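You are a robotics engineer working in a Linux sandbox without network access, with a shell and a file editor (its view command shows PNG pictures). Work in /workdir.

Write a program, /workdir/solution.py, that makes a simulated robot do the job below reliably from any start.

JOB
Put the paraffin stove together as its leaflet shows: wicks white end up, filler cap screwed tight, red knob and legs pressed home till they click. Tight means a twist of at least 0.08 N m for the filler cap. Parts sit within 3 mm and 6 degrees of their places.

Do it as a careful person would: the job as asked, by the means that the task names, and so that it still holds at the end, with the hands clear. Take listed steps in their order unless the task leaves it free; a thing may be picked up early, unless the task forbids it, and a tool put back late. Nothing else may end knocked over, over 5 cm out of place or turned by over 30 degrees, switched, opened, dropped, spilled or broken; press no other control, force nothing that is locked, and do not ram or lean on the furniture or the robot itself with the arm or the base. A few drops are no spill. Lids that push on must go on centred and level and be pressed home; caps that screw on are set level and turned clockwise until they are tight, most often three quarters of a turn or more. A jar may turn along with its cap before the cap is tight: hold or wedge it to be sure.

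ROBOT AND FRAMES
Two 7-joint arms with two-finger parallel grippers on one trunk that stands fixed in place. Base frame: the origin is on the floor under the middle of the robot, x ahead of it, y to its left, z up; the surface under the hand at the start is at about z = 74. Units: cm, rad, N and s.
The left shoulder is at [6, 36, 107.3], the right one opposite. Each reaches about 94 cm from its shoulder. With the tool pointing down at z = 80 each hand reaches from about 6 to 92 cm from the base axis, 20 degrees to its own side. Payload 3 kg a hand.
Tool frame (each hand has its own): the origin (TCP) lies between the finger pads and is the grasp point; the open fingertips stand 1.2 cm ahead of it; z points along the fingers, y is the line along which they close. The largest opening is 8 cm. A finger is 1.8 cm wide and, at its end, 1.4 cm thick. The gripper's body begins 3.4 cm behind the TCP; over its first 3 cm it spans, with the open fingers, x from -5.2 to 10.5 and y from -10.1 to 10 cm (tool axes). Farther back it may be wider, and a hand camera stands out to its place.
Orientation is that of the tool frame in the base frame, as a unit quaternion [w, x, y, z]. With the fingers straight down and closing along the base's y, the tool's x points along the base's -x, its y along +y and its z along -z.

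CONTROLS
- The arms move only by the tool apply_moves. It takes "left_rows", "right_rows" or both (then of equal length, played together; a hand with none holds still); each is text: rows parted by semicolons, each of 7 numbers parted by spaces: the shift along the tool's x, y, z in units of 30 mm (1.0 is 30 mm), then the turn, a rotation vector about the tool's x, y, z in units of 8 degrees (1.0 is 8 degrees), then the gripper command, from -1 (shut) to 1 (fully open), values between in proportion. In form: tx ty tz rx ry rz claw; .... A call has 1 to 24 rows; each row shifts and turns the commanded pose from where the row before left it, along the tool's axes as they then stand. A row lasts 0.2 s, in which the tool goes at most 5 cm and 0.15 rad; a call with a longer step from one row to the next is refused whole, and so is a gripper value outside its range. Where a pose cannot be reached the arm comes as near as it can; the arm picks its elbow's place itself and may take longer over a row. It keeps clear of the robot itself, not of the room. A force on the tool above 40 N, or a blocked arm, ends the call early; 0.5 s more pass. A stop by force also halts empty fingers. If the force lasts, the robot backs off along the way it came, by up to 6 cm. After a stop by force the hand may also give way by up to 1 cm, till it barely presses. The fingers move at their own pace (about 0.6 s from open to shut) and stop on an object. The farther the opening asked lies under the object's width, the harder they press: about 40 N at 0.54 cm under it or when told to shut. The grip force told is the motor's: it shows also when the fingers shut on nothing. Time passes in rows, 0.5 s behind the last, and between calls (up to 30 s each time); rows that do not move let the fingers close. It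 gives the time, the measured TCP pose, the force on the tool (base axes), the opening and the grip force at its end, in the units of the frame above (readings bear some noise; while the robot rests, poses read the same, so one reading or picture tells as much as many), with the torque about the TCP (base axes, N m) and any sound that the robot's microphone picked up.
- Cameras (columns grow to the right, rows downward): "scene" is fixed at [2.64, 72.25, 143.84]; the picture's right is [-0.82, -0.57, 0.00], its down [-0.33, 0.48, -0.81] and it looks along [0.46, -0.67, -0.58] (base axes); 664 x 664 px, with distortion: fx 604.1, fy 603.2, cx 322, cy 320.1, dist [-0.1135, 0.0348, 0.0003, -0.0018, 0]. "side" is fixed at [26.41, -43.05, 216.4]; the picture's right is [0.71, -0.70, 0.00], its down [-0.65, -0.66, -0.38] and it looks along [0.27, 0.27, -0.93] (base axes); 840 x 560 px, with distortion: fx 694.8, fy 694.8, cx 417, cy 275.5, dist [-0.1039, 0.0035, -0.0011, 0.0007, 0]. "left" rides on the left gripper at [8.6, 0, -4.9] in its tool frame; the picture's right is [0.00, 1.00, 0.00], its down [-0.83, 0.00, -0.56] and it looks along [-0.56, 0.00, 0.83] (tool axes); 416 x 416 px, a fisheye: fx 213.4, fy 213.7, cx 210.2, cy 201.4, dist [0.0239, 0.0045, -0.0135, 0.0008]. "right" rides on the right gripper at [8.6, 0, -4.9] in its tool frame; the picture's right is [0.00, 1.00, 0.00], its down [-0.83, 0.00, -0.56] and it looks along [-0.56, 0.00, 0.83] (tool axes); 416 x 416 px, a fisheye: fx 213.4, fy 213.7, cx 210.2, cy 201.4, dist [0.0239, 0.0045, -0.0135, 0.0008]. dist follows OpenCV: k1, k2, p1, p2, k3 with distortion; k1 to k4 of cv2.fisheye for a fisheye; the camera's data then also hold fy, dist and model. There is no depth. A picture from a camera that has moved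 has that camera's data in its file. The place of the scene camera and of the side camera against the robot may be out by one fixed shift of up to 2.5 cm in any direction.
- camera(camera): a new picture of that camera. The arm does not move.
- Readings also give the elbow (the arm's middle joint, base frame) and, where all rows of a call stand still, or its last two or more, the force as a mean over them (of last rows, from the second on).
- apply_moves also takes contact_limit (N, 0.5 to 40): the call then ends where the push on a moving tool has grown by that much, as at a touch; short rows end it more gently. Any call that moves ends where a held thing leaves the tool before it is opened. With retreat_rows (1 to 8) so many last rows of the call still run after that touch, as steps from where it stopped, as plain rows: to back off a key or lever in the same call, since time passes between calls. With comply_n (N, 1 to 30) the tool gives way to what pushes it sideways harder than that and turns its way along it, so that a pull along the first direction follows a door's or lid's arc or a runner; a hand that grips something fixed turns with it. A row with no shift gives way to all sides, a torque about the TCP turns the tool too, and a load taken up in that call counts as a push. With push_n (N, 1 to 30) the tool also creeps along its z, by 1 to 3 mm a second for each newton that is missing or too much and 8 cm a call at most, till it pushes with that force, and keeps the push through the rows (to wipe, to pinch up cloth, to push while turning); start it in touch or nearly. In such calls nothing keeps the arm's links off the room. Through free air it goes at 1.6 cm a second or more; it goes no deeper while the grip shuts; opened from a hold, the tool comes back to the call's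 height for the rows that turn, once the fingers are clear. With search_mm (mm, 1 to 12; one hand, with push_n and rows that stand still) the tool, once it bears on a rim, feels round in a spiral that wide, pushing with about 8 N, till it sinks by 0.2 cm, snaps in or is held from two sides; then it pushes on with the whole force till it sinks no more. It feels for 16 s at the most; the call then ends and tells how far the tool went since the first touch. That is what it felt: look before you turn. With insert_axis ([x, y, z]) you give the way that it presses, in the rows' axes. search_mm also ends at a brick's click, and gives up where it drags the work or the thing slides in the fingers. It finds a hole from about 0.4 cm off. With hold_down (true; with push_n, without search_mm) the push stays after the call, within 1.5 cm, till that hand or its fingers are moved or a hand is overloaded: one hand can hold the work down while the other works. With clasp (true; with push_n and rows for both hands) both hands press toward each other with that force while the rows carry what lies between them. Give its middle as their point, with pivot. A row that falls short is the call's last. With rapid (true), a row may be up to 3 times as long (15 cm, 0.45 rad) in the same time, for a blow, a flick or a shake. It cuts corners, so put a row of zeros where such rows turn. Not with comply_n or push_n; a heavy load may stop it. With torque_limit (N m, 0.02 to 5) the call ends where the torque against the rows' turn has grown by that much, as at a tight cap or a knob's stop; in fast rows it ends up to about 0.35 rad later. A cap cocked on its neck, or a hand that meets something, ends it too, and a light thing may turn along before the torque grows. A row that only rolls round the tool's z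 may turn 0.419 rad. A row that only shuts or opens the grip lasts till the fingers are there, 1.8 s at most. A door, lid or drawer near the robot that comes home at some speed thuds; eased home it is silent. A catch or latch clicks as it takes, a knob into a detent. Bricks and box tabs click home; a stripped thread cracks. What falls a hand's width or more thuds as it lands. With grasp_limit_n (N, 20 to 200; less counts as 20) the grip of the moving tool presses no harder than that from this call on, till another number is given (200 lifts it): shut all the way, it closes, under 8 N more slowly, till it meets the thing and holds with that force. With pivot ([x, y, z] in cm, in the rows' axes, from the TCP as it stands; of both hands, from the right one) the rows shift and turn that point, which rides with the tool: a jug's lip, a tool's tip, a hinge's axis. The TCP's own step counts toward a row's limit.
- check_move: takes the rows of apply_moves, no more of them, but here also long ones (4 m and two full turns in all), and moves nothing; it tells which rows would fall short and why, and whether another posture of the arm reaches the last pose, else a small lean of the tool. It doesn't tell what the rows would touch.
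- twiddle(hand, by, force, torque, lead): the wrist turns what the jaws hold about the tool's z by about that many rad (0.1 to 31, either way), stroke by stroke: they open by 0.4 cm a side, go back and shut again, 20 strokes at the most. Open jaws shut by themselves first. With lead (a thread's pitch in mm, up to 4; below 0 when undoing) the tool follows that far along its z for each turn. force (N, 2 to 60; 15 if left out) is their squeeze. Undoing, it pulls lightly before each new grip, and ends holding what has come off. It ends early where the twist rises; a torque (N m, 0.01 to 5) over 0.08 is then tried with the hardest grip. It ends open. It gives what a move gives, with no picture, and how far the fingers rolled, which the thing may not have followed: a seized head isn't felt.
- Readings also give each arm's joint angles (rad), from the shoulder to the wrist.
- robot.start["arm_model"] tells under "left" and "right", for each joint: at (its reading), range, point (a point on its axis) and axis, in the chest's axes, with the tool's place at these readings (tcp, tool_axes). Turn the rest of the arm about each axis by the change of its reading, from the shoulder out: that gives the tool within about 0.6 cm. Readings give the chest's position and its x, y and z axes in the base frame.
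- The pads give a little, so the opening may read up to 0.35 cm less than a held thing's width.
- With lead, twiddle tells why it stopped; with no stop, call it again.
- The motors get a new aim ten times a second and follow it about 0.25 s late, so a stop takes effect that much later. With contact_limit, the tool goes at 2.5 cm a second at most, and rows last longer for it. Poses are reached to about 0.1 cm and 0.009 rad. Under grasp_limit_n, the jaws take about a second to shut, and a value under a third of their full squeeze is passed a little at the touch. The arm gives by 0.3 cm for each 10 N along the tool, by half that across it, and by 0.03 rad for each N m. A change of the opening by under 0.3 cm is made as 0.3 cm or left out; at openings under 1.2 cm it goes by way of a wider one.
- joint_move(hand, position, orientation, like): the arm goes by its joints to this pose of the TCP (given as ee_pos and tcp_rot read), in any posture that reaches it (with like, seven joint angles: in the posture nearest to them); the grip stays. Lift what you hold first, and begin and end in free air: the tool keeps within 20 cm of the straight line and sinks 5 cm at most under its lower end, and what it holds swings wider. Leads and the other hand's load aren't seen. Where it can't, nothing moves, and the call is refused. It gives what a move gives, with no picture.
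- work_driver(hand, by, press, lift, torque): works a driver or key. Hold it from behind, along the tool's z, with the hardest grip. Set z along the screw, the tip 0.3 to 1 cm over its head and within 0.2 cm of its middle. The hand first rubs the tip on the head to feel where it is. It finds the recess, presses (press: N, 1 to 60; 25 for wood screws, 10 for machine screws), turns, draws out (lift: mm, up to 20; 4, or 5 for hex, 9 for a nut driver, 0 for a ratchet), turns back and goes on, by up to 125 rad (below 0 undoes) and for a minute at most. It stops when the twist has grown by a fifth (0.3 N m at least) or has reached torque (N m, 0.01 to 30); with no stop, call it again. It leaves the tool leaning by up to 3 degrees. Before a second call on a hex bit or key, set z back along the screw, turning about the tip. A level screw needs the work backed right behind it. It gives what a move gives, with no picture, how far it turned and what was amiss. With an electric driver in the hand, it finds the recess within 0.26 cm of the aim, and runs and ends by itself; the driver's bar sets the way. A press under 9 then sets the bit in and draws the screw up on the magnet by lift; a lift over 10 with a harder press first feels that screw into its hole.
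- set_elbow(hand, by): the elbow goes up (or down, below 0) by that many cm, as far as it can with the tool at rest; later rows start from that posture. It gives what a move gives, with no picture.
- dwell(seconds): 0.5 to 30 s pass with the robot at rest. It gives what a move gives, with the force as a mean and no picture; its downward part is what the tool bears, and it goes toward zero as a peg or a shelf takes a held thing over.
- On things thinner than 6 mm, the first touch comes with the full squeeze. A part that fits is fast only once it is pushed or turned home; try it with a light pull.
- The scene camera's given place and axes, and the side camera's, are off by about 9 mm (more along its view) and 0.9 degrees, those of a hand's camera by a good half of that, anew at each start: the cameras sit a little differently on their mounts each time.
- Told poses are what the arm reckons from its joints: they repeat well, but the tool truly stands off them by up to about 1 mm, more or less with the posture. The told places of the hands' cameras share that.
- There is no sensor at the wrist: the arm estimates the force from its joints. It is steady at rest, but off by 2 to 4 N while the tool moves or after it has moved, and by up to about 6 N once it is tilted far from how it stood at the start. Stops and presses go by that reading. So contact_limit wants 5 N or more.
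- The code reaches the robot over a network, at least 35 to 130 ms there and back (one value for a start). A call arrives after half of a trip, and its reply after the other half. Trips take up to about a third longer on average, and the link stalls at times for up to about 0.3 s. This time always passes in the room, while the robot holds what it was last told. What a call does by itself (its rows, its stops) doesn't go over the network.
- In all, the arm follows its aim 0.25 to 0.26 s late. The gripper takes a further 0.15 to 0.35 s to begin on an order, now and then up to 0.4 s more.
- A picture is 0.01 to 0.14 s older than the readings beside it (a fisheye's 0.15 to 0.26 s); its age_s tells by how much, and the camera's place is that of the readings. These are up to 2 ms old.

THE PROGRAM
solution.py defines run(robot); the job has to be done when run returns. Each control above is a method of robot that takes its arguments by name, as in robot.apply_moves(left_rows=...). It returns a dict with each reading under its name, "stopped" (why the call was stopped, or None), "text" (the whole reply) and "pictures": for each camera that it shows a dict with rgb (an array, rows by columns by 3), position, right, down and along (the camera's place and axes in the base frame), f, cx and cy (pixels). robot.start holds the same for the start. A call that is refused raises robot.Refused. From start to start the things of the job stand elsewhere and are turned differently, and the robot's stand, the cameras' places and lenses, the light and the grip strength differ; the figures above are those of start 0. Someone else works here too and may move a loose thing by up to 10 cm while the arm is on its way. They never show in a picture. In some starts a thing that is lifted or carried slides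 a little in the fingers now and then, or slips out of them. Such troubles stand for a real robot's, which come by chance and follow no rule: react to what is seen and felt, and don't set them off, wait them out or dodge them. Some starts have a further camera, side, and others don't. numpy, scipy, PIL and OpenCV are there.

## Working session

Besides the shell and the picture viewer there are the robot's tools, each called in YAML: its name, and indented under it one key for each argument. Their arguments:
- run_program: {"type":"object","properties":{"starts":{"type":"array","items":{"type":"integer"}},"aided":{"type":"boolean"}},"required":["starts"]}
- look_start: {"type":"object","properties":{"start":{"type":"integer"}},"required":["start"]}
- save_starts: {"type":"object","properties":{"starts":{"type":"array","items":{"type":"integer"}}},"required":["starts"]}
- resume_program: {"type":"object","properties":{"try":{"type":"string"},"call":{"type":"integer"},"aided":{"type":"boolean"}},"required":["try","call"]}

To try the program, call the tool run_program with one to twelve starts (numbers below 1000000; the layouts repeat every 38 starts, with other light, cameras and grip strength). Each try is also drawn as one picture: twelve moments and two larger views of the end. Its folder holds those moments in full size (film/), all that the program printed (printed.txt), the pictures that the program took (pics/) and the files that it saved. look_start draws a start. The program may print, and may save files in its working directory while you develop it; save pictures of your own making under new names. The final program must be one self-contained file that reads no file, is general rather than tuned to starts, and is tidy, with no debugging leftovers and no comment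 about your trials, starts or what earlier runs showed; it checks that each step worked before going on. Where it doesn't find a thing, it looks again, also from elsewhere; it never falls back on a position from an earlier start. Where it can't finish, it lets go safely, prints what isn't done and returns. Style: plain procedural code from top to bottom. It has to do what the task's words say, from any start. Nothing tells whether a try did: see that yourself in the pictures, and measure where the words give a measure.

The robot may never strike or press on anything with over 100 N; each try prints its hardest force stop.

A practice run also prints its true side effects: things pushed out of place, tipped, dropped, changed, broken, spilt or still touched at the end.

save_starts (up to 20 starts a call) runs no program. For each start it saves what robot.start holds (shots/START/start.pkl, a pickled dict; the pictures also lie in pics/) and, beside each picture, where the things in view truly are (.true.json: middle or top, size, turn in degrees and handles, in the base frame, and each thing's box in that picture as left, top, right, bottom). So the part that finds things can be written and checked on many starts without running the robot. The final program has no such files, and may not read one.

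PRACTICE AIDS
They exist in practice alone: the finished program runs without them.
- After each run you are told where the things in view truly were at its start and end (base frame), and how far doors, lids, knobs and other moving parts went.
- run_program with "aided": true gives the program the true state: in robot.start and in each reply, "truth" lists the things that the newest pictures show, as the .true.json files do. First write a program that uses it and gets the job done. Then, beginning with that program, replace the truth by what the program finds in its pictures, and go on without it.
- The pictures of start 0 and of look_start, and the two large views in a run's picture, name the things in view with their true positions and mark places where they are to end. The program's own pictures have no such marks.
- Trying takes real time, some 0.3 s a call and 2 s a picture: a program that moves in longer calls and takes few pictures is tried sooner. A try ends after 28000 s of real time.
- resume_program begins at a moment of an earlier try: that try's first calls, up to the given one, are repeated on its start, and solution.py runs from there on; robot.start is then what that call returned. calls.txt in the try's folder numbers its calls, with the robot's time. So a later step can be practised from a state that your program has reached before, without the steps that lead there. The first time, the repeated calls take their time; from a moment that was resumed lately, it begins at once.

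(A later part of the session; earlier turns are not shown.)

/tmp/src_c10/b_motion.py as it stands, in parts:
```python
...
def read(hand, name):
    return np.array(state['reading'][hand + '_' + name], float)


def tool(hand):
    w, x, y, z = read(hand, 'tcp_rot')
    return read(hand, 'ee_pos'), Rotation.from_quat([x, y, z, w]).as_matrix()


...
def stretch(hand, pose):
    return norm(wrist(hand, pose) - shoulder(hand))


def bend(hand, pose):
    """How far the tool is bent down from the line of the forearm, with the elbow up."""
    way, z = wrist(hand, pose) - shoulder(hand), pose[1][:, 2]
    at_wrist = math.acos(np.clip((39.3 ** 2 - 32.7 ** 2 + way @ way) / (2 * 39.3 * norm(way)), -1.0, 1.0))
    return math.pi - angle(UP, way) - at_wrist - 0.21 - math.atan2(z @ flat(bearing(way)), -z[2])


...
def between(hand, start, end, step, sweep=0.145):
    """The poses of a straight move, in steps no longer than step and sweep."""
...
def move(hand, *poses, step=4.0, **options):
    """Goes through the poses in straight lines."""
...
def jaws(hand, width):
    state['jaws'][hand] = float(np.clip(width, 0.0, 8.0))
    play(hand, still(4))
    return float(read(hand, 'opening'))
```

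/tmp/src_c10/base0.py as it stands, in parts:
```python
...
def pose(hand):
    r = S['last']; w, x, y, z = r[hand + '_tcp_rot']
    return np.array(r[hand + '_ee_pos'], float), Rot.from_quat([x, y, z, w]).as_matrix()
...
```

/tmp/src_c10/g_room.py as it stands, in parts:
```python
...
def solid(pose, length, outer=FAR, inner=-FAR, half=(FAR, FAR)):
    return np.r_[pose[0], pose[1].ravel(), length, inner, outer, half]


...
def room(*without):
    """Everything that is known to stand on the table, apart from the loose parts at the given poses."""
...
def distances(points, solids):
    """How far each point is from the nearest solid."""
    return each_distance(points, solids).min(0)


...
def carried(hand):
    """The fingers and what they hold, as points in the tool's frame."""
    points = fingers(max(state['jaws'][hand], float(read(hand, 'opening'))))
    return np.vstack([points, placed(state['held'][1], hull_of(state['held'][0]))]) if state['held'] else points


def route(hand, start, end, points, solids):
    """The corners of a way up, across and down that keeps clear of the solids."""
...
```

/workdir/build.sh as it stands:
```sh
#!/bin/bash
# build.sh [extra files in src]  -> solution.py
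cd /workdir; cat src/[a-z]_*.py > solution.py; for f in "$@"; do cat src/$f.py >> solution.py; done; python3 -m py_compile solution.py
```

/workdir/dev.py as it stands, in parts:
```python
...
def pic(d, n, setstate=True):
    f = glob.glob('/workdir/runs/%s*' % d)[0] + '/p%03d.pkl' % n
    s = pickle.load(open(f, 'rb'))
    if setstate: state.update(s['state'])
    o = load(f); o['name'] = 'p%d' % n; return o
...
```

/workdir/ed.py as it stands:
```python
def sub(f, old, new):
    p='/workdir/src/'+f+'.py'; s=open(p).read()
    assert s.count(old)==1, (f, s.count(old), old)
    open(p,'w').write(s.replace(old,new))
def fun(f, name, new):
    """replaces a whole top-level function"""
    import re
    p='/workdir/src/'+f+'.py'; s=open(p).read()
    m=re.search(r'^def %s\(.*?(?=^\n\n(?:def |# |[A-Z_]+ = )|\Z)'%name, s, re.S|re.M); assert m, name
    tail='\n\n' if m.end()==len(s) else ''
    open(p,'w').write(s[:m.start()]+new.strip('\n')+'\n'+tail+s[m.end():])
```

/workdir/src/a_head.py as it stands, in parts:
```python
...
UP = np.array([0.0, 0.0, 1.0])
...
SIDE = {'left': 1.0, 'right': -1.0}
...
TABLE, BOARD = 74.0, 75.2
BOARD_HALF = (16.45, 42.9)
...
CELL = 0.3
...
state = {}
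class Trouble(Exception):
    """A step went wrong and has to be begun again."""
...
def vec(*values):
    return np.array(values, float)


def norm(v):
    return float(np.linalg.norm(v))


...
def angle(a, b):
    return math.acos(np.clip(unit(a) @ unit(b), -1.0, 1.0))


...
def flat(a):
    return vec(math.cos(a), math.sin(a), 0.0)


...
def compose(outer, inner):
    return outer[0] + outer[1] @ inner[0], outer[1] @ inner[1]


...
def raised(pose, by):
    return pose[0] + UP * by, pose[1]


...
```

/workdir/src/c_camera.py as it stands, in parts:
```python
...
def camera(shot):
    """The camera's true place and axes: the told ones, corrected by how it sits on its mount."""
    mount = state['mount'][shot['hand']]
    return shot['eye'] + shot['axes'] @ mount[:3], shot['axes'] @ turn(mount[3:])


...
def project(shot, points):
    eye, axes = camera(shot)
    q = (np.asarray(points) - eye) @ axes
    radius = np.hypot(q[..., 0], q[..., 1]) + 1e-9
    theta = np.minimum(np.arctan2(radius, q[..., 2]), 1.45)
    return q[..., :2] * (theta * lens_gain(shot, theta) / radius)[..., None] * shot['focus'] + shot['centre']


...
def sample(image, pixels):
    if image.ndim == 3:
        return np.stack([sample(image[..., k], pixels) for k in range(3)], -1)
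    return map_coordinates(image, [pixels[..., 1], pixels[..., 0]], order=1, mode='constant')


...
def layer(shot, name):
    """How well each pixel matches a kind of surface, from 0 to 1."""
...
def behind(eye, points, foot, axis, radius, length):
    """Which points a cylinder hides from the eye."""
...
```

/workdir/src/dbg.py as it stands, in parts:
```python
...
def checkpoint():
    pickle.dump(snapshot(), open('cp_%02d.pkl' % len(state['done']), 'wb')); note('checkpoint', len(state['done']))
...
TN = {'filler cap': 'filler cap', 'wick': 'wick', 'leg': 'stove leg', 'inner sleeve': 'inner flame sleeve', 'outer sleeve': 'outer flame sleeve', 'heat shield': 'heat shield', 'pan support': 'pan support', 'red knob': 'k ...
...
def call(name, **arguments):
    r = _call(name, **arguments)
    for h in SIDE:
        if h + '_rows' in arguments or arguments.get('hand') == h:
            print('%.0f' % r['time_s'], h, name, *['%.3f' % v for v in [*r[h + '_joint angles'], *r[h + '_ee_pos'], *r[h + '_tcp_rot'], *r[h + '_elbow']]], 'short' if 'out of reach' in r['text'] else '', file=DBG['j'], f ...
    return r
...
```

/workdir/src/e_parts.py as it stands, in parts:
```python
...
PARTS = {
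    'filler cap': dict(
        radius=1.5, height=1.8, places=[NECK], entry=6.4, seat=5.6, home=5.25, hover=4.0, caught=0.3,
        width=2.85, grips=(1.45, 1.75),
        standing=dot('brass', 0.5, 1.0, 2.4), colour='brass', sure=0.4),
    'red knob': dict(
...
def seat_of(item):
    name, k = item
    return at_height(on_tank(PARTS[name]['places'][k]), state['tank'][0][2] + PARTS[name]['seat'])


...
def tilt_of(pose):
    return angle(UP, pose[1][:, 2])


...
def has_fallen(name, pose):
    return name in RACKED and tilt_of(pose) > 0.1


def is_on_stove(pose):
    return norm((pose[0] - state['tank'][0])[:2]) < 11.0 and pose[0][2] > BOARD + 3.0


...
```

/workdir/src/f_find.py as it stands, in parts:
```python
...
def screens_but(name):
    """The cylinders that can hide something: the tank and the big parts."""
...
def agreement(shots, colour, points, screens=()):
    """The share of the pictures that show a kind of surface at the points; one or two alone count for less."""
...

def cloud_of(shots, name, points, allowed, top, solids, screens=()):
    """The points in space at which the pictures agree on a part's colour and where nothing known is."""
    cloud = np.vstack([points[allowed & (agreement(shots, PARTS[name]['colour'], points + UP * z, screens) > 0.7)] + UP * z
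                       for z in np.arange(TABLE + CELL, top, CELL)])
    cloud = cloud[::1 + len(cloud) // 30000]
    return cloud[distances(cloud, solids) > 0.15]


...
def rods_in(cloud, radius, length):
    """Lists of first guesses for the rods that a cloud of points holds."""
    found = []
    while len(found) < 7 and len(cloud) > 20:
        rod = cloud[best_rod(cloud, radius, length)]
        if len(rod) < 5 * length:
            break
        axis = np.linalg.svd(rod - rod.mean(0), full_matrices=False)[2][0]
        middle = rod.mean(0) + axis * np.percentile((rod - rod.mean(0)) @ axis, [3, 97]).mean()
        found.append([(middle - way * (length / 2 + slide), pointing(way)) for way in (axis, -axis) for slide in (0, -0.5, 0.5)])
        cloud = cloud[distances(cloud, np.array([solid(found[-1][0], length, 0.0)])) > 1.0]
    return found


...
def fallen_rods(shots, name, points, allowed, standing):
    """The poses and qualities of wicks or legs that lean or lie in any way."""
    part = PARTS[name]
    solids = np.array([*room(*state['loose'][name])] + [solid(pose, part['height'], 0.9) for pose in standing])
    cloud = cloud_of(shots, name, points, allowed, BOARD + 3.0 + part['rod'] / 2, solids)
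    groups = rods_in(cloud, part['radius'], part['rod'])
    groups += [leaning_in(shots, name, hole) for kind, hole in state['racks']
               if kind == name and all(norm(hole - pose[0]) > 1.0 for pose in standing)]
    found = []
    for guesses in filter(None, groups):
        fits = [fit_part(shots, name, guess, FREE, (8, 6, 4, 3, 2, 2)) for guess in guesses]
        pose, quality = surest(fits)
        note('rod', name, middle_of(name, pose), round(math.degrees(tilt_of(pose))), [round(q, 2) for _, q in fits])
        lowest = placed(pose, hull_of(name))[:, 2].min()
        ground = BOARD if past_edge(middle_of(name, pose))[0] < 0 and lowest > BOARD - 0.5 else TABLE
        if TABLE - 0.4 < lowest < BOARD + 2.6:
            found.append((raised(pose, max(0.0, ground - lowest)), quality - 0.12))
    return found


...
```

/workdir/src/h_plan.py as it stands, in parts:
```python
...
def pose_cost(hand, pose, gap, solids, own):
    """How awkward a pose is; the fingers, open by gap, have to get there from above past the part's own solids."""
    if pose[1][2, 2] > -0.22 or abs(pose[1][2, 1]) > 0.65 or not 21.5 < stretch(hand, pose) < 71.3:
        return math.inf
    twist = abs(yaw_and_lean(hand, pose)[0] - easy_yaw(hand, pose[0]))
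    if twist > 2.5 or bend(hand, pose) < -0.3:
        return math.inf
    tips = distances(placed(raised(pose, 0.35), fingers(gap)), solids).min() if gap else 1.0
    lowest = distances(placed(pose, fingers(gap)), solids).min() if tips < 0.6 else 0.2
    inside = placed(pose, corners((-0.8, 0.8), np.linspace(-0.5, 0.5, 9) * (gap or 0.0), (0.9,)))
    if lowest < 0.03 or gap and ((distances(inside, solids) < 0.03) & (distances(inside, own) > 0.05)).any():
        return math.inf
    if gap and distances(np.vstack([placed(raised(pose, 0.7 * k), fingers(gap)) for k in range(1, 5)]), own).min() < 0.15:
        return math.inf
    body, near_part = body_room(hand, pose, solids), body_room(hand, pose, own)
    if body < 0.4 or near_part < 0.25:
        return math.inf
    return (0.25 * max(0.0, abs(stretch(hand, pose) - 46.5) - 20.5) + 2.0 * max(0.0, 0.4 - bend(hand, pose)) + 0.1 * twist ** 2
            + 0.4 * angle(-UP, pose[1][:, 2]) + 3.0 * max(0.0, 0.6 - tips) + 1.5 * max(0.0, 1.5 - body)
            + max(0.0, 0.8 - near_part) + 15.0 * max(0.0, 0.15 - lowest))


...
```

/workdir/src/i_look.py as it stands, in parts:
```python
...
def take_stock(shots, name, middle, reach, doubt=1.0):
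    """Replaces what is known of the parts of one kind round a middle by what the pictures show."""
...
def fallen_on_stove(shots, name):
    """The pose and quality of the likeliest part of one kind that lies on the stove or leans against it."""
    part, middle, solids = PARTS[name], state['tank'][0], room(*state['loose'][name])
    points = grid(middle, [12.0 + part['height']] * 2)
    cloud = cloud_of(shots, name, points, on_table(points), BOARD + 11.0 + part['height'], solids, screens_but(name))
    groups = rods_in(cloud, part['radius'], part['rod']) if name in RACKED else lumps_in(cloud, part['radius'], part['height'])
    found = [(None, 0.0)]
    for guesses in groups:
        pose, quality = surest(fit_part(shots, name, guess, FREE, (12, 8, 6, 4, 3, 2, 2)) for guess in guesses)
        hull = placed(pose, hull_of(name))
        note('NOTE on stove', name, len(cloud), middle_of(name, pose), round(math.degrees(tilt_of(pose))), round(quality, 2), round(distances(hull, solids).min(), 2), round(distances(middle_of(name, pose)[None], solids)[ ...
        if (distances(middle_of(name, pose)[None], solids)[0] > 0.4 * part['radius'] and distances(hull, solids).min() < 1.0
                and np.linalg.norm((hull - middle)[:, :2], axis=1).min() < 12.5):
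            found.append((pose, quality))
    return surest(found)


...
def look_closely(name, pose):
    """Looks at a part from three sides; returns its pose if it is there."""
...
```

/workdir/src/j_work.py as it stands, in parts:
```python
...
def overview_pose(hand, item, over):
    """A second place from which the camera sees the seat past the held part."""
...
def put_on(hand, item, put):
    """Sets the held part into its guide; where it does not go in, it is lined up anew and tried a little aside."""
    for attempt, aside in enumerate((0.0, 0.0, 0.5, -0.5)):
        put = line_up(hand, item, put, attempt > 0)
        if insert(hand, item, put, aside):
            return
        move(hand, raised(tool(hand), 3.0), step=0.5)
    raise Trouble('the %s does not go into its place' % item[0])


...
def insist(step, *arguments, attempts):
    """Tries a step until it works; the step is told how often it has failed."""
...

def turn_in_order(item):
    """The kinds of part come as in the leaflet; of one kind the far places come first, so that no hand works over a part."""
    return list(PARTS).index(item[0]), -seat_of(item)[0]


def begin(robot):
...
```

View /workdir/pics/v.png

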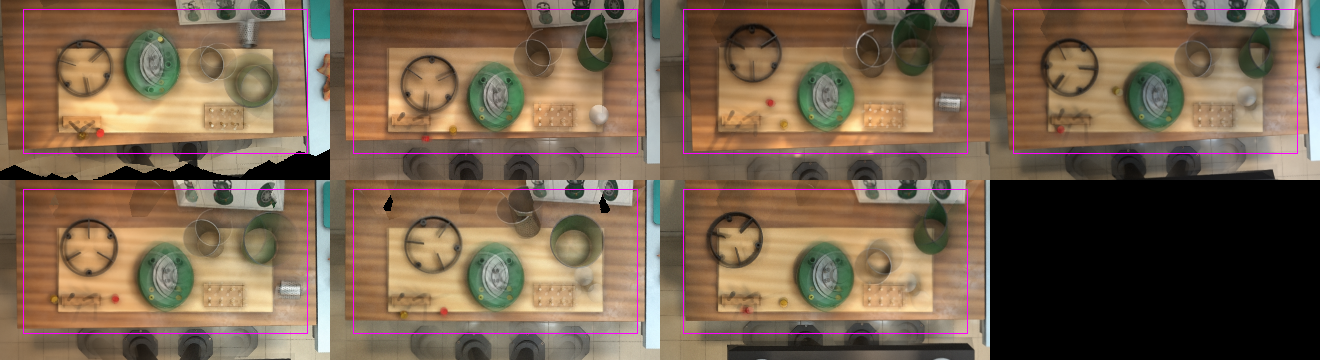

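resume_program:
  try: "runs/049_start1001"
  call: 1090

```text
start 1001: the program ran to its end; ended at 4070 s after 707 calls; force stops 0; side effects: none; picture: runs/053_start1001/film.png
truly, at the start (base frame, cm): stove tank middle [44.9, 10.4, 79.1], turned -90.0 degrees; wick middle [35.8, -7.1, 77.5], turned -90.0 degrees; wick middle [35.8, -11.1, 77.5], turned -90.0 degrees; wick middle [35.8, -15.1, 77.5], turned -90.0 degrees; wick middle [35.7, -19.1, 77.5], turned -90.0 degrees; wick middle [40.8, -7.1, 77.5], turned -90.0 degrees; wick middle [40.8, -11.1, 77.5], turned -90.0 degrees; wick middle [40.8, -15.1, 77.5], turned -90.0 degrees; heat shield middle [61.8, -32.3, 79.5], turned -48.0 degrees; wick middle [40.7, -19.1, 77.5], turned -90.0 degrees; inner flame sleeve middle [40.5, -25.1, 79.5], turned 162.0 degrees; outer flame sleeve middle [50.3, -11.5, 79.3], turned 23.0 degrees; pan support middle [60.1, 46.3, 76.5], turned 106.0 degrees; stove leg middle [36.6, 43.9, 81.5], turned -90.0 degrees; stove leg middle [36.5, 38.4, 81.5], turned -90.0 degrees; filler cap middle [35.6, 27.0, 76.1], turned -120.0 degrees
truly, at the end (base frame, cm): stove tank middle [44.9, 10.3, 79.1], turned -91.0 degrees; wick middle [48.5, 8.8, 83.9], turned -41.0 degrees; wick middle [41.3, 11.9, 83.9], turned -72.0 degrees; wick middle [46.3, 6.7, 83.9], turned -147.0 degrees; wick middle [43.4, 13.9, 83.9], turned -3.0 degrees; heat shield middle [44.9, 10.3, 86.3], turned -6.0 degrees; inner flame sleeve middle [45.0, 10.3, 85.9], turned -169.0 degrees; outer flame sleeve middle [45.0, 10.4, 85.7], turned 57.0 degrees; pan support middle [60.1, 46.3, 76.5], turned 106.0 degrees; stove leg middle [53.0, -7.9, 75.8], turned -121.0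 degrees; stove leg middle [49.4, 2.3, 86.7], turned -114.0 degrees; filler cap middle [38.3, 2.6, 81.3], turned -133.0 degrees; stove leg middle [49.6, 18.3, 86.7], turned 179.0 degrees; red knob middle [38.4, 18.2, 81.8], turned -143.0 degrees
Trying again: no leg was found
Passing over: it found no way there; nothing moved
Trying again: the right hand did not get to its place
Passing over: it found no way there; nothing moved
Passing over: it found no way there; nothing moved
Trying again: the right hand did not get to its place
Passing over: it found no way there; nothing moved
Trying again: the right hand did not get to its place
Passing over: it found no way there; nothing moved
Trying again: the right hand did not get down to its place
Passing over: it found no way there; nothing moved
Trying again: the right hand did not get to its place
Passing over: it found no way there; nothing moved
Stopped: too many tries have failed
Not done: leg, pan support
```

```bash
cd /workdir; grep -v "stock pan" runs/053_start1001/log.txt | grep -v "unwind.*None None" | cut -c1-200 | head -48
```

```text
2422 p10 tank [44.88 10.3  75.25] shift [-0.01 -0.02  0.05] -0.0093 0.72
2422 p10 rod leg [53.23 39.99 76.03] 89 [0.3, 0.31, 0.33, 0.32, 0.34, 0.36]
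2422 p10 rod leg [66.95 40.19 77.75] 123 [0.37, 0.36, 0.34, 0.44, 0.46, 0.45]
2422 p10 rod leg [69.58 48.95 75.  ] 81 [0.41, 0.42, 0.4, 0.38, 0.4, 0.4]
2422 p10 rod leg [69.21 51.06 74.69] 94 [0.47, 0.41, 0.48, 0.42, 0.46, 0.41]
2422 p10 rod leg [64.23 42.01 78.13] 37 [0.34, 0.4, 0.33, 0.35, 0.38, 0.32]
2422 p10 rod leg [52.57 52.24 78.39] 151 [0.43, 0.41, 0.42, 0.44, 0.46, 0.38]
2422 p10 rod leg [62.92 54.66 76.64] 110 [0.38, 0.4, 0.39, 0.36, 0.35, 0.41]
2422 p10 stock leg [65.74, 56.3, 75.31] t1.63 q0.36 s1.45; [62.39, 37.5, 81.28] t2.14 q0.34 s1.45;
2422 p10 checkpoint 15
2458 p13 rod leg [39.31 51.71 80.54] 63 [0.24, 0.25, 0.26, 0.31]
2458 p13 stock leg [65.74, 56.41, 75.21] t1.62 q0.28 s0.64; [34.2, 49.36, 77.71] t1.10 q0.19 s0.92;
2510 p23 tank [44.85 10.31 75.27] shift [-0.03  0.01  0.02] 0.0019 0.72
2510 p23 rod leg [52.1  41.85 76.03] 85 [0.28, 0.35, 0.32, 0.27, 0.31, 0.33]
2510 p23 rod leg [69.16 50.51 75.05] 78 [0.42, 0.42, 0.43, 0.36, 0.37, 0.36]
2510 p23 rod leg [67.32 50.95 76.31] 105 [0.37, 0.37, 0.38, 0.41, 0.39, 0.4]
2510 p23 rod leg [55.36 54.51 77.06] 113 [0.4, 0.4, 0.4, 0.41, 0.41, 0.42]
2510 p23 rod leg [69.98 49.9  74.93] 103 [0.39, 0.41, 0.41, 0.42, 0.35, 0.36]
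2510 p23 rod leg [57.39 54.84 75.09] 87 [0.36, 0.35, 0.35, 0.4, 0.42, 0.41]
2510 p23 rod leg [62.36 52.72 77.38] 52 [0.41, 0.36, 0.36, 0.4, 0.38, 0.35]
2510 p23 stock leg [50.74, 51.01, 79.53] t1.97 q0.30 s1.49; [63.17, 57.33, 74.79] t1.52 q0.30 s1.49;
2567 p33 tank [44.85 10.28 75.24] shift [-0.   -0.02 -0.03] -0.0027 0.66
2567 p33 rod leg [53.2  40.27 75.54] 96 [0.34, 0.36, 0.26, 0.29, 0.27, 0.27]
2567 p33 rod leg [67.43 52.56 75.53] 98 [0.44, 0.38, 0.45, 0.44, 0.44, 0.46]
2567 p33 rod leg [68.81 44.93 75.67] 91 [0.43, 0.49, 0.47, 0.35, 0.37, 0.38]
2567 p33 rod leg [66.04 54.38 75.23] 97 [0.42, 0.42, 0.35, 0.35, 0.34, 0.37]
2567 p33 rod leg [55.28 38.66 76.75] 90 [0.34, 0.32, 0.34, 0.33, 0.35, 0.32]
2567 p33 rod leg [64.29 42.54 78.55] 64 [0.39, 0.39, 0.36, 0.39, 0.39, 0.39]
2567 p33 rod leg [67.95 44.51 76.34] 89 [0.42, 0.43, 0.41, 0.32, 0.36, 0.41]
2567 p33 rod leg [32.79 49.06 81.84] 41 [0.31, 0.31, 0.31, 0.22]
2567 p33 stock leg [67.84, 38.71, 75.81] t1.59 q0.37 s1.26; [62.37, 56.21, 76.41] t1.71 q0.34 s1.26;
2602 p36 rod leg [57.3  54.08 76.81] 57 [0.33, 0.35, 0.31, 0.32, 0.35, 0.38]
2602 p36 rod leg [59.34 52.57 78.1 ] 61 [0.35, 0.38, 0.43, 0.36, 0.43, 0.35]
2602 p36 rod leg [39.14 48.42 81.07] 57 [0.27, 0.31, 0.33, 0.35]
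2602 p36 rod leg [37.69 47.36 81.07] 45 [0.31, 0.23, 0.36, 0.29]
2602 p36 stock leg [60.19, 58.01, 75.04] t1.06 q0.31 s0.97; [35.29, 43.56, 76.65] t0.79 q0.24 s0.97;
2655 p46 tank [44.87 10.28 75.26] shift [ 0.03 -0.    0.02] 0.0026 0.75
2655 p46 rod leg [52.9  40.23 75.91] 88 [0.28, 0.29, 0.3, 0.35, 0.33, 0.35]
2655 p46 rod leg [70.12 48.16 75.5 ] 119 [0.39, 0.4, 0.47, 0.39, 0.48, 0.4]
2655 p46 rod leg [65.68 53.5  75.87] 93 [0.46, 0.46, 0.46, 0.39, 0.4, 0.37]
2655 p46 rod leg [67.99 52.82 74.67] 85 [0.42, 0.44, 0.42, 0.45, 0.46, 0.47]
2655 p46 rod leg [54.86 54.31 77.07] 68 [0.45, 0.45, 0.42, 0.4, 0.42, 0.43]
2655 p46 rod leg [53.13 41.67 77.02] 83 [0.38, 0.37, 0.4, 0.33, 0.38, 0.35]
2655 p46 rod leg [65.52 53.42 76.02] 94 [0.49, 0.46, 0.38, 0.35, 0.33, 0.34]
2655 p46 stock leg [60.76, 57.53, 76.42] t1.63 q0.37 s1.82; [59.63, 57.67, 74.7] t1.19 q0.33 s1.82;
2688 p49 rod leg [67.28 47.74 78.65] 61 [0.33, 0.31, 0.28, 0.28, 0.28, 0.29]
2688 p49 rod leg [39.09 52.07 80.24] 58 [0.36, 0.31, 0.39, 0.4]
2688 p49 stock leg [34.82, 48.83, 76.94] t1.02 q0.28 s0.79; [70.02, 42.95, 75.61] t1.07 q0.21 s0.79;
```

```bash
cd /workdir; grep -v "stock pan\|rod leg" runs/053_start1001/log.txt | grep -v "unwind.*None None" | awk '$1>2850' | grep -v " home \| tank " | cut -c1-330 | head -24
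```

```text
2858 p76 stock leg [37.84, 25.33, 75.68] t1.56 q0.81 s0.79; [48.65, 22.21, 75.85] t1.58 q0.54 s1.13;
2879 p76 NOTE CM right 4 [[40.0, 25.0, 93.0], [40.0, 25.0, 78.0], [31.0, 27.0, 78.0], [31.0, 27.0, 93.0]] right hand would fall short: row 4 (row 4: the arm would meet the other arm; short by 6.6 cm and 0.0 rad; no clear posture reaches the last pose from here; it does with the tool turned by [0.192, 0.192, 0.0] rad about the ba
2879 p76 NOTE CM right 4 [[40.0, 25.0, 93.0], [40.0, 25.0, 78.0], [31.0, 27.0, 78.0], [31.0, 27.0, 93.0]] right hand would fall short: row 4 (row 4: the arm would meet the other arm; short by 6.4 cm and 0.0 rad; another posture of the arm reaches the last pose)
2879 p76 NOTE CM right 4 [[40.0, 25.0, 93.0], [40.0, 25.0, 78.0], [31.0, 27.0, 78.0], [31.0, 27.0, 93.0]] right hand would fall short: row 4 (row 4: the arm would meet the other arm; short by 2.7 cm and 0.0 rad; no clear posture reaches the last pose from here; it does with the tool turned by [0.192, -0.105, 0.14] rad about the 
2879 p76 NOTE slide right [39.69 24.74 77.8 ] [-9.13  2.62  0.  ] lean 0.60
2894 p76 NOTE on it [0.   0.07 0.06] [-1.1 -0.6  0. ]
2902 p76 NOTE slid [-9.02  2.93 -0.78] [-2.   0.6  3.8] 
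2935 p79 stock leg [29.3, 26.33, 75.74] t1.57 q0.79 s1.48; [41.72, 27.32, 75.2] t0.00 q0.22 s1.48;
2952 p79 PLAN ('rest', array([ 58.34, -11.8 ,  75.77])) right cost 4.86 src [29.3  26.33 75.74] tilt 1.57 grip [1.24 0.   4.15] lean 2.17 yaws 3.20 -0.52 stretch 57.0 55.1
2963 p80 pick leg [29.29 26.4  75.74] shift [-0.01  0.06 -0.  ] 0.85
2970 p80 grip 1.08
2996 p80 down [ 0.   -0.02 -0.09]
3021 p83 stock leg [58.4, -11.8, 75.74] t1.57 q0.71 s1.13; [41.29, -0.32, 75.2] t0.00 q0.25 s0.76;
3021 p83 NOTE CM right 8 [[53.0, -8.0, 92.0], [53.0, -8.0, 77.0], [53.0, -8.0, 100.0], [35.0, 11.0, 100.0], [35.0, 11.0, 87.0]] right hand would fall short: row 8 (row 8: the arm would meet the robot's body; short by 10.4 cm and 0.0 rad; another posture of the arm reaches the last pose)
3021 p83 NOTE CM right 8 [[53.0, -8.0, 92.0], [53.0, -8.0, 77.0], [53.0, -8.0, 100.0], [35.0, 11.0, 100.0], [35.0, 11.0, 87.0]] right hand would fall short: row 8 (row 8: the arm would meet the robot's body; short by 10.4 cm and 0.0 rad; another posture of the arm reaches the last pose)
3021 p83 NOTE CM right 8 [[53.0, -8.0, 92.0], [53.0, -8.0, 77.0], [53.0, -8.0, 100.0], [35.0, 11.0, 100.0], [35.0, 11.0, 87.0]] right hand would fall short: row 8 (row 8: the arm would meet the robot's body; short by 7.6 cm and 0.0 rad; another posture of the arm reaches the last pose)
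3021 p83 PLAN ('leg', 2) right cost 5.55 src [ 58.4  -11.8   75.74] tilt 1.57 grip [-0.87  0.    6.54] lean 1.30 yaws 2.62 -0.19 stretch 44.5 44.5
3034 p84 pick leg [ 58.44 -11.81  75.74] shift [ 0.04 -0.01  0.  ] 0.78
3040 p84 grip 1.08
3053 p85 held [0.09 0.01 0.02] [-0.    0.01  0.  ] 0.71
3060 p85 TROUBLE (('leg', 2),) the right hand did not get to its place right hand out of reach, approached as far as the arm can: row 8 (row 8: the arm would meet the robot's body; short by 1.1 cm and 0.07 rad)
3080 p85 down [ 0.02  0.1  -0.01]
3110 p90 NOTE stray [0.05 0.19 0.1 ] 0.017 [0.29, 0.26, 0.27]
3159 p100 stock leg [58.33, -11.6, 75.78] t1.56 q0.80 s1.20; [71.98, 47.7, 74.75] t1.56 q0.33 s1.20;
```

```bash
cd /workdir; cat > /tmp/e11.py <<'EOF'
exec(open('/workdir/ed.py').read())
fun('j_work', 'turn_in_order', '''def turn_in_order(item):
    """The kinds of part come as in the leaflet; of one kind, the places that the right hand gets at best come last."""
    return list(PARTS).index(item[0]), seat_of(item) @ flat(-1.75)
''')
sub('j_work', """    for attempt, aside in enumerate((0.0, 0.0, 0.5, -0.5)):""", """    state['tried'].append(put)
    for attempt, aside in enumerate((0.0, 0.0, 0.5, -0.5)):""")
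sub('h_plan', """    return (0.25 * max(0.0, abs(stretch(hand, pose) - 46.5) - 20.5) + 2.0 * max(0.0, 0.4 - bend(hand, pose)) + 0.1 * twist ** 2
            + 0.4 * angle(-UP, pose[1][:, 2]) + 3.0 * max(0.0, 0.6 - tips) + 1.5 * max(0.0, 1.5 - body)
            + max(0.0, 0.8 - near_part) + 15.0 * max(0.0, 0.15 - lowest))
""", """    from_trunk = pose[0][0] - 20.7 * pose[1][0, 2]
    strain = (0.25 * max(0.0, abs(stretch(hand, pose) - 46.5) - 20.5) + 2.0 * max(0.0, 0.4 - bend(hand, pose))
              + 0.1 * twist ** 2 + 0.4 * angle(-UP, pose[1][:, 2]) + 0.3 * max(0.0, 27.0 - from_trunk))
    return (strain + 3.0 * max(0.0, 0.6 - tips) + 1.5 * max(0.0, 1.5 - body) + max(0.0, 0.8 - near_part)
            + 15.0 * max(0.0, 0.15 - lowest))
""")
EOF
python3 /tmp/e11.py; cat > /tmp/t.py <<'EOF'
exec(open('/workdir/dev.py').read())
d='053_start1001'
shots=[pic(d,n) for n in range(1,11)]
P = vec(44.0,23.6,75.8) + np.outer(np.linspace(-6,5,12), flat(math.radians(164)))
print(state['loose']['pan support'][0][0])
for s in shots:
    hid = np.any([behind(camera(s)[0], P, *sc) for sc in screens_but('leg')],0)
    print(s['name'], ''.join('.' if c<0.5 else 'h' if h else str(int(v*9.9)) for v,c,h in zip(sample(layer(s,'dark'), project(s,P)), sample(s['clear'], project(s,P)), hid)))
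print(agreement(shots,'dark',P[None]), agreement(shots,'dark',P[None], screens_but('leg')))
EOF
python3 /tmp/t.py
```

```text
[59.975 46.076 75.148]
p1 hhhhhhhhh089
p2 ............
p3 ............
p4 hhhhhhh.....
p5 hhhhhhhhhhhh
p6 ....97898886
p7 368665566999
p8 .........688
p9 488746768999
p10 799996438889
[[0.26  0.423 0.458 0.419 0.547 0.521 0.529 0.519 0.588 0.618 0.768 0.772]] [[0.487 0.793 0.853 0.803 0.743 0.662 0.647 0.662 0.806 0.721 0.896 0.9  ]]
```

```bash
cd /workdir; cat > /tmp/e12.py <<'EOF'
exec(open('/workdir/ed.py').read())
fun('f_find', 'cloud_of', '''def cloud_of(shots, name, points, allowed, top, solids):
    """The points in space at which the pictures agree on a part's colour and where nothing known is."""
    colour, screens = PARTS[name]['colour'], screens_but(name)
    cloud = np.vstack([points[allowed & (agreement(shots, colour, points + UP * z, screens) > 0.68)] + UP * z
                       for z in np.arange(TABLE + CELL, top, CELL)])
    cloud = cloud[::1 + len(cloud) // 30000]
    return cloud[distances(cloud, solids) > 0.15]
''')
sub('i_look', "solids, screens_but(name))", "solids)")
sub('f_find', "while len(found) < 7 and len(cloud) > 20:\n        rod", "while len(found) < 4 and len(cloud) > 20:\n        rod")
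sub('f_find', """    groups = rods_in(cloud, part['radius'], part['rod'])
    groups +=""", """    groups = rods_in(cloud, part['radius'], part['rod'])
    for pose in state['loose']['pan support'] * (name == 'leg'):
        groups += rods_in(cloud[distances(cloud, np.array([solid(raised(pose, -2.0), 14.0, 13.0)])) > 0], 0.6, part['rod'])
    groups +=""")
sub('f_find', """    for pose in state['loose']['pan support'] * (name == 'leg'):
        groups += rods_in(cloud[distances(cloud, np.array([solid(raised(pose, -2.0), 14.0, 13.0)])) > 0], 0.6, part['rod'])
""", """    for p, _ in state['loose']['pan support'] * (name == 'leg'):
        clear_of_pan = np.linalg.norm((cloud - p)[:, :2], axis=1) > PARTS['pan support']['radius'] + 2.0
        groups += rods_in(cloud[clear_of_pan], part['radius'], part['rod'])
""")
EOF
python3 /tmp/e12.py; python3 final.py; cat > /tmp/t.py <<'EOF'
exec(open('/workdir/dev.py').read())
d='053_start1001'
for n0 in (1, 14, 24, 37):
    shots=[pic(d,n) for n in range(n0,n0+10)]; state['loose']['leg']=[]
    L=[]
    def note(*a): L.append(a)
    t=time.time(); take_stock(shots,'leg',state['board'][0], np.add(BOARD_HALF,17.0),0.9); print(n0, L[-1], '%.0f s'%(time.time()-t))
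EOF
python3 /tmp/t.py; (timeout 3000 python3 blk.py wick 3 3; timeout 3000 python3 blk.py leg 3 4;  timeout 3000 python3 blk.py leg 2 3) > /tmp/blk.out 2>&1 &
```

```text
unused top ['run'] twice set()
unused local get_to_know {'attempt'}
unused local prepare {'attempt'}
2217 lines; long: []
1 ('stock', 'leg', '[37.86, 25.3, 75.84] t1.58 q0.73 s1.45;', '[62.37, 37.47, 81.26] t2.14 q0.35 s1.45;') 26 s
14 ('stock', 'leg', '[37.85, 25.31, 75.75] t1.56 q0.73 s1.49;', '[51.96, 52.73, 77.98] t1.84 q0.32 s1.49;') 20 s
24 ('stock', 'leg', '[37.83, 25.31, 75.8] t1.57 q0.70 s1.26;', '[61.84, 43.08, 80.19] t1.99 q0.34 s1.26;') 22 s
37 ('stock', 'leg', '[37.85, 25.28, 75.81] t1.57 q0.75 s1.82;', '[65.14, 56.83, 74.88] t1.55 q0.31 s1.82;') 21 s
```

```bash
cd /workdir; cat src/e17.py; cat sm.py | head -30; sleep 400; cat /tmp/blk.out
```

```text
DROPS = {'seen': set(), 'rng': None}
_line_up = line_up
def line_up(hand, item, put, knocked):
    if item[0] in ('wick', 'red knob') or item in DROPS['seen'] or item == ('leg', 1):
        return _line_up(hand, item, put, knocked)
    DROPS['seen'].add(item)
    DROPS['rng'] = DROPS['rng'] or np.random.default_rng(int(state['tank'][0][0]) * 100 + int(abs(state['tank'][0][1])))
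    way = route(hand, tool(hand), overview_pose(hand, item, raised(put, PARTS[item[0]]['hover'])), carried(hand), room())
    steps = between(hand, tool(hand), way[0], 1.0) + between(hand, way[0], way[2], 1.0)[:9]
    k = int(DROPS['rng'].uniform(0.2, 1.0) * len(steps))
    move(hand, *([way[0]] if steps[k][0][2] > way[0][0][2] - 0.01 else []), steps[k], step=3.0)
    at = compose(tool(hand), state['held'][1])
    jaws(hand, read(hand, 'opening') + 1.2)
    call('dwell', seconds=3)
    T = [t for h in ('scene', hand) for t in state['robot'].camera(camera=h).get('truth') or [] if TN[item[0]] in t['name']]
    T = sorted(T, key=lambda t: (t['tilt'] < 3 and item[0] == 'leg', norm(np.array(t['centre']) - at[0])))[:1]
    note('NOTE DROP', item, 'from', at[0].round(0), 'r %.0f' % norm((at[0] - state['tank'][0])[:2]), 'to', [(t['centre'], t['tilt'], 'r %.0f' % norm((np.array(t['centre']) - state['tank'][0])[:2])) for t in T])
    raise Trouble('dropped on purpose')
_insist = insist
def insist(step, *arguments, attempts=6):
    def stepped(*a):
        try:
            return step(*a)
        except Trouble as t:
            if 'was found' in str(t) or 'no way' in str(t):
                note('NOTE GIVEN UP', arguments, t); print('given up:', t)
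                if arguments[0][0] in ('inner sleeve', 'outer sleeve', 'heat shield'): return
                raise KeyError
            raise
    return _insist(stepped, *arguments, attempts=min(attempts, 4))
_run = run
def run(robot):
    try: _run(robot)
    except KeyError: pass
import sys,glob,re,numpy as np
# anomalies in the logs of a run
def nums(t): return [float(v) for v in re.findall(r'-?\d+\.?\d*(?:e-?\d+)?',t)]
for d in sorted(glob.glob('/workdir/runs/%s*'%sys.argv[1]),key=lambda d:int(d.split('start')[-1])):
    L=open(d+'/log.txt').read().split('\n'); out=[]; cur=''; n=0
    for l in L:
        m=re.match(r'\s*(\d+) (p\d+) (.*)',l)
        if not m: continue
        t,p,b=m.groups(); b=b.strip(); bad=False
        if b.startswith('checkpoint'): n=int(b.split()[1])
        if b.startswith('PLAN'): cur=re.search(r"\('([a-z ]+)'",b).group(1); bad=cur=='rest' or float(re.search(r'lean (\S+)',b).group(1))>.6
        if b.startswith(('TROUBLE','end ','NOTE')) or 'search_mm' in b: bad=True
        if b.startswith('spy over') and 'thought [' in b and '[] thought' not in b:
            a,c=b.split('thought'); a=nums(a); c=nums(c); e=np.abs(np.array(a[:3])-c[:3]); bad=0.2<e.max()<5 or a[3]>3
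        if b.startswith('spy end') and '[] thought' not in b: bad=nums(b.split('thought')[0])[3]>2
        if b.startswith('pick'): v=nums(b.split('shift')[1]); bad=max(map(abs,v[:3]))>.3 or v[3]<.45
        if b.startswith('held'): v=nums(b); bad=max(map(abs,v[:3]))>.25 or max(map(abs,v[3:6]))>.06 or v[6]<.35
        if b.startswith('tank') and 'shift' in b: v=nums(b.split('shift')[1]); bad=max(map(abs,v[:3]))>.2 or v[4]<.5
        if b.startswith('home'): v=nums(b); bad=max(map(abs,v[:2]))>.25 or abs(v[2]+(.4 if cur=='filler cap' else 0))>.25 or v[3]>.05 or v[4]<.35
        if bad: out.append('  %s %s %s: %s'%(t,p,cur[:6],re.sub(r'\s+',' ',b)[:170]))
    print('==',d.split('/')[-1],'done',n); print('\n'.join(out[:int(sys.argv[2]) if len(sys.argv)>2 else 14]))
wick lyinglyinglying {'ok sr': 3, 'ok ': 11, 'FAIL ': 4, 'ok r': 16, 'ok rr': 2} 209 s
leg lyinglyinglying {'ok ': 29, 'ok r': 18, 'FAIL ': 1} 125 s
```

```bash
cd /workdir; cat > src/e20.py <<'EOF'

DROPS = {'seen': set(), 'rng': None}
KIND = open('/workdir/mode.txt').read().split()
_line_up = line_up
def line_up(hand, item, put, knocked):
    if item in DROPS['seen'] or has_fallen(item[0], state['taken from']):
        return _line_up(hand, item, put, knocked)
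    DROPS['seen'].add(item)
    DROPS['rng'] = DROPS['rng'] or np.random.default_rng(int(state['tank'][0][0]) * 100 + int(abs(state['tank'][0][1])) + int(KIND[1]))
    way = route(hand, tool(hand), overview_pose(hand, item, raised(put, PARTS[item[0]]['hover'])), carried(hand), room())
    steps = between(hand, tool(hand), way[0], 1.0)[::2] + [p for p in between(hand, way[0], way[2], 1.0) if norm((p[0] - state['tank'][0])[:2]) > 12.5]
    k = int(DROPS['rng'].uniform(0.1, 1.0) * len(steps))
    move(hand, *([way[0]] if steps[k][0][2] > way[0][0][2] - 0.01 else []), steps[k], step=3.0)
    at = compose(tool(hand), state['held'][1])
    jaws(hand, read(hand, 'opening') + 1.2)
    call('dwell', seconds=3)
    T = [t for h in ('scene', hand) for t in state['robot'].camera(camera=h).get('truth') or [] if TN[item[0]] in t['name']]
    T = sorted(T, key=lambda t: (t['tilt'] < 3, norm(np.array(t['centre']) - at[0])))[:1]
    note('NOTE DROP', item, 'from', at[0].round(0), 'r %.0f' % norm((at[0] - state['tank'][0])[:2]), 'to', [(t['centre'], t['tilt'], 'r %.0f' % norm((np.array(t['centre']) - state['tank'][0])[:2])) for t in T])
    raise Trouble('dropped on purpose')
_locate = locate
def locate(name, attempt):
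    lying = [p for p in state['loose'][name] if tilt_of(p) > 1.0 and not is_on_stove(p)]
    pose = lying and look_closely(name, lying[0])
    return pose or _locate(name, attempt)
def print(*a, **k):
    if k: __import__('builtins').print(*a, **k)
def run(robot):
    begin(robot)
    try:
        for hand in SIDE:
            insist(get_to_know, hand, attempts=3)
        insist(prepare, attempts=3)
        checkpoint()
        for item in sorted([(KIND[0], k) for k in range(len(PARTS[KIND[0]]['places']))], key=turn_in_order)[-6:]:
            insist(assemble, item, attempts=4)
            checkpoint()
    except Trouble as trouble:
        note('NOTE GIVEN UP', trouble)
EOF
echo "wick 0" > mode.txt; ./build.sh dbg e20; cat /tmp/blk.out | tail -1
```

```text
leg lyinglyinglying {'ok ': 29, 'ok r': 18, 'FAIL ': 1} 125 s
```

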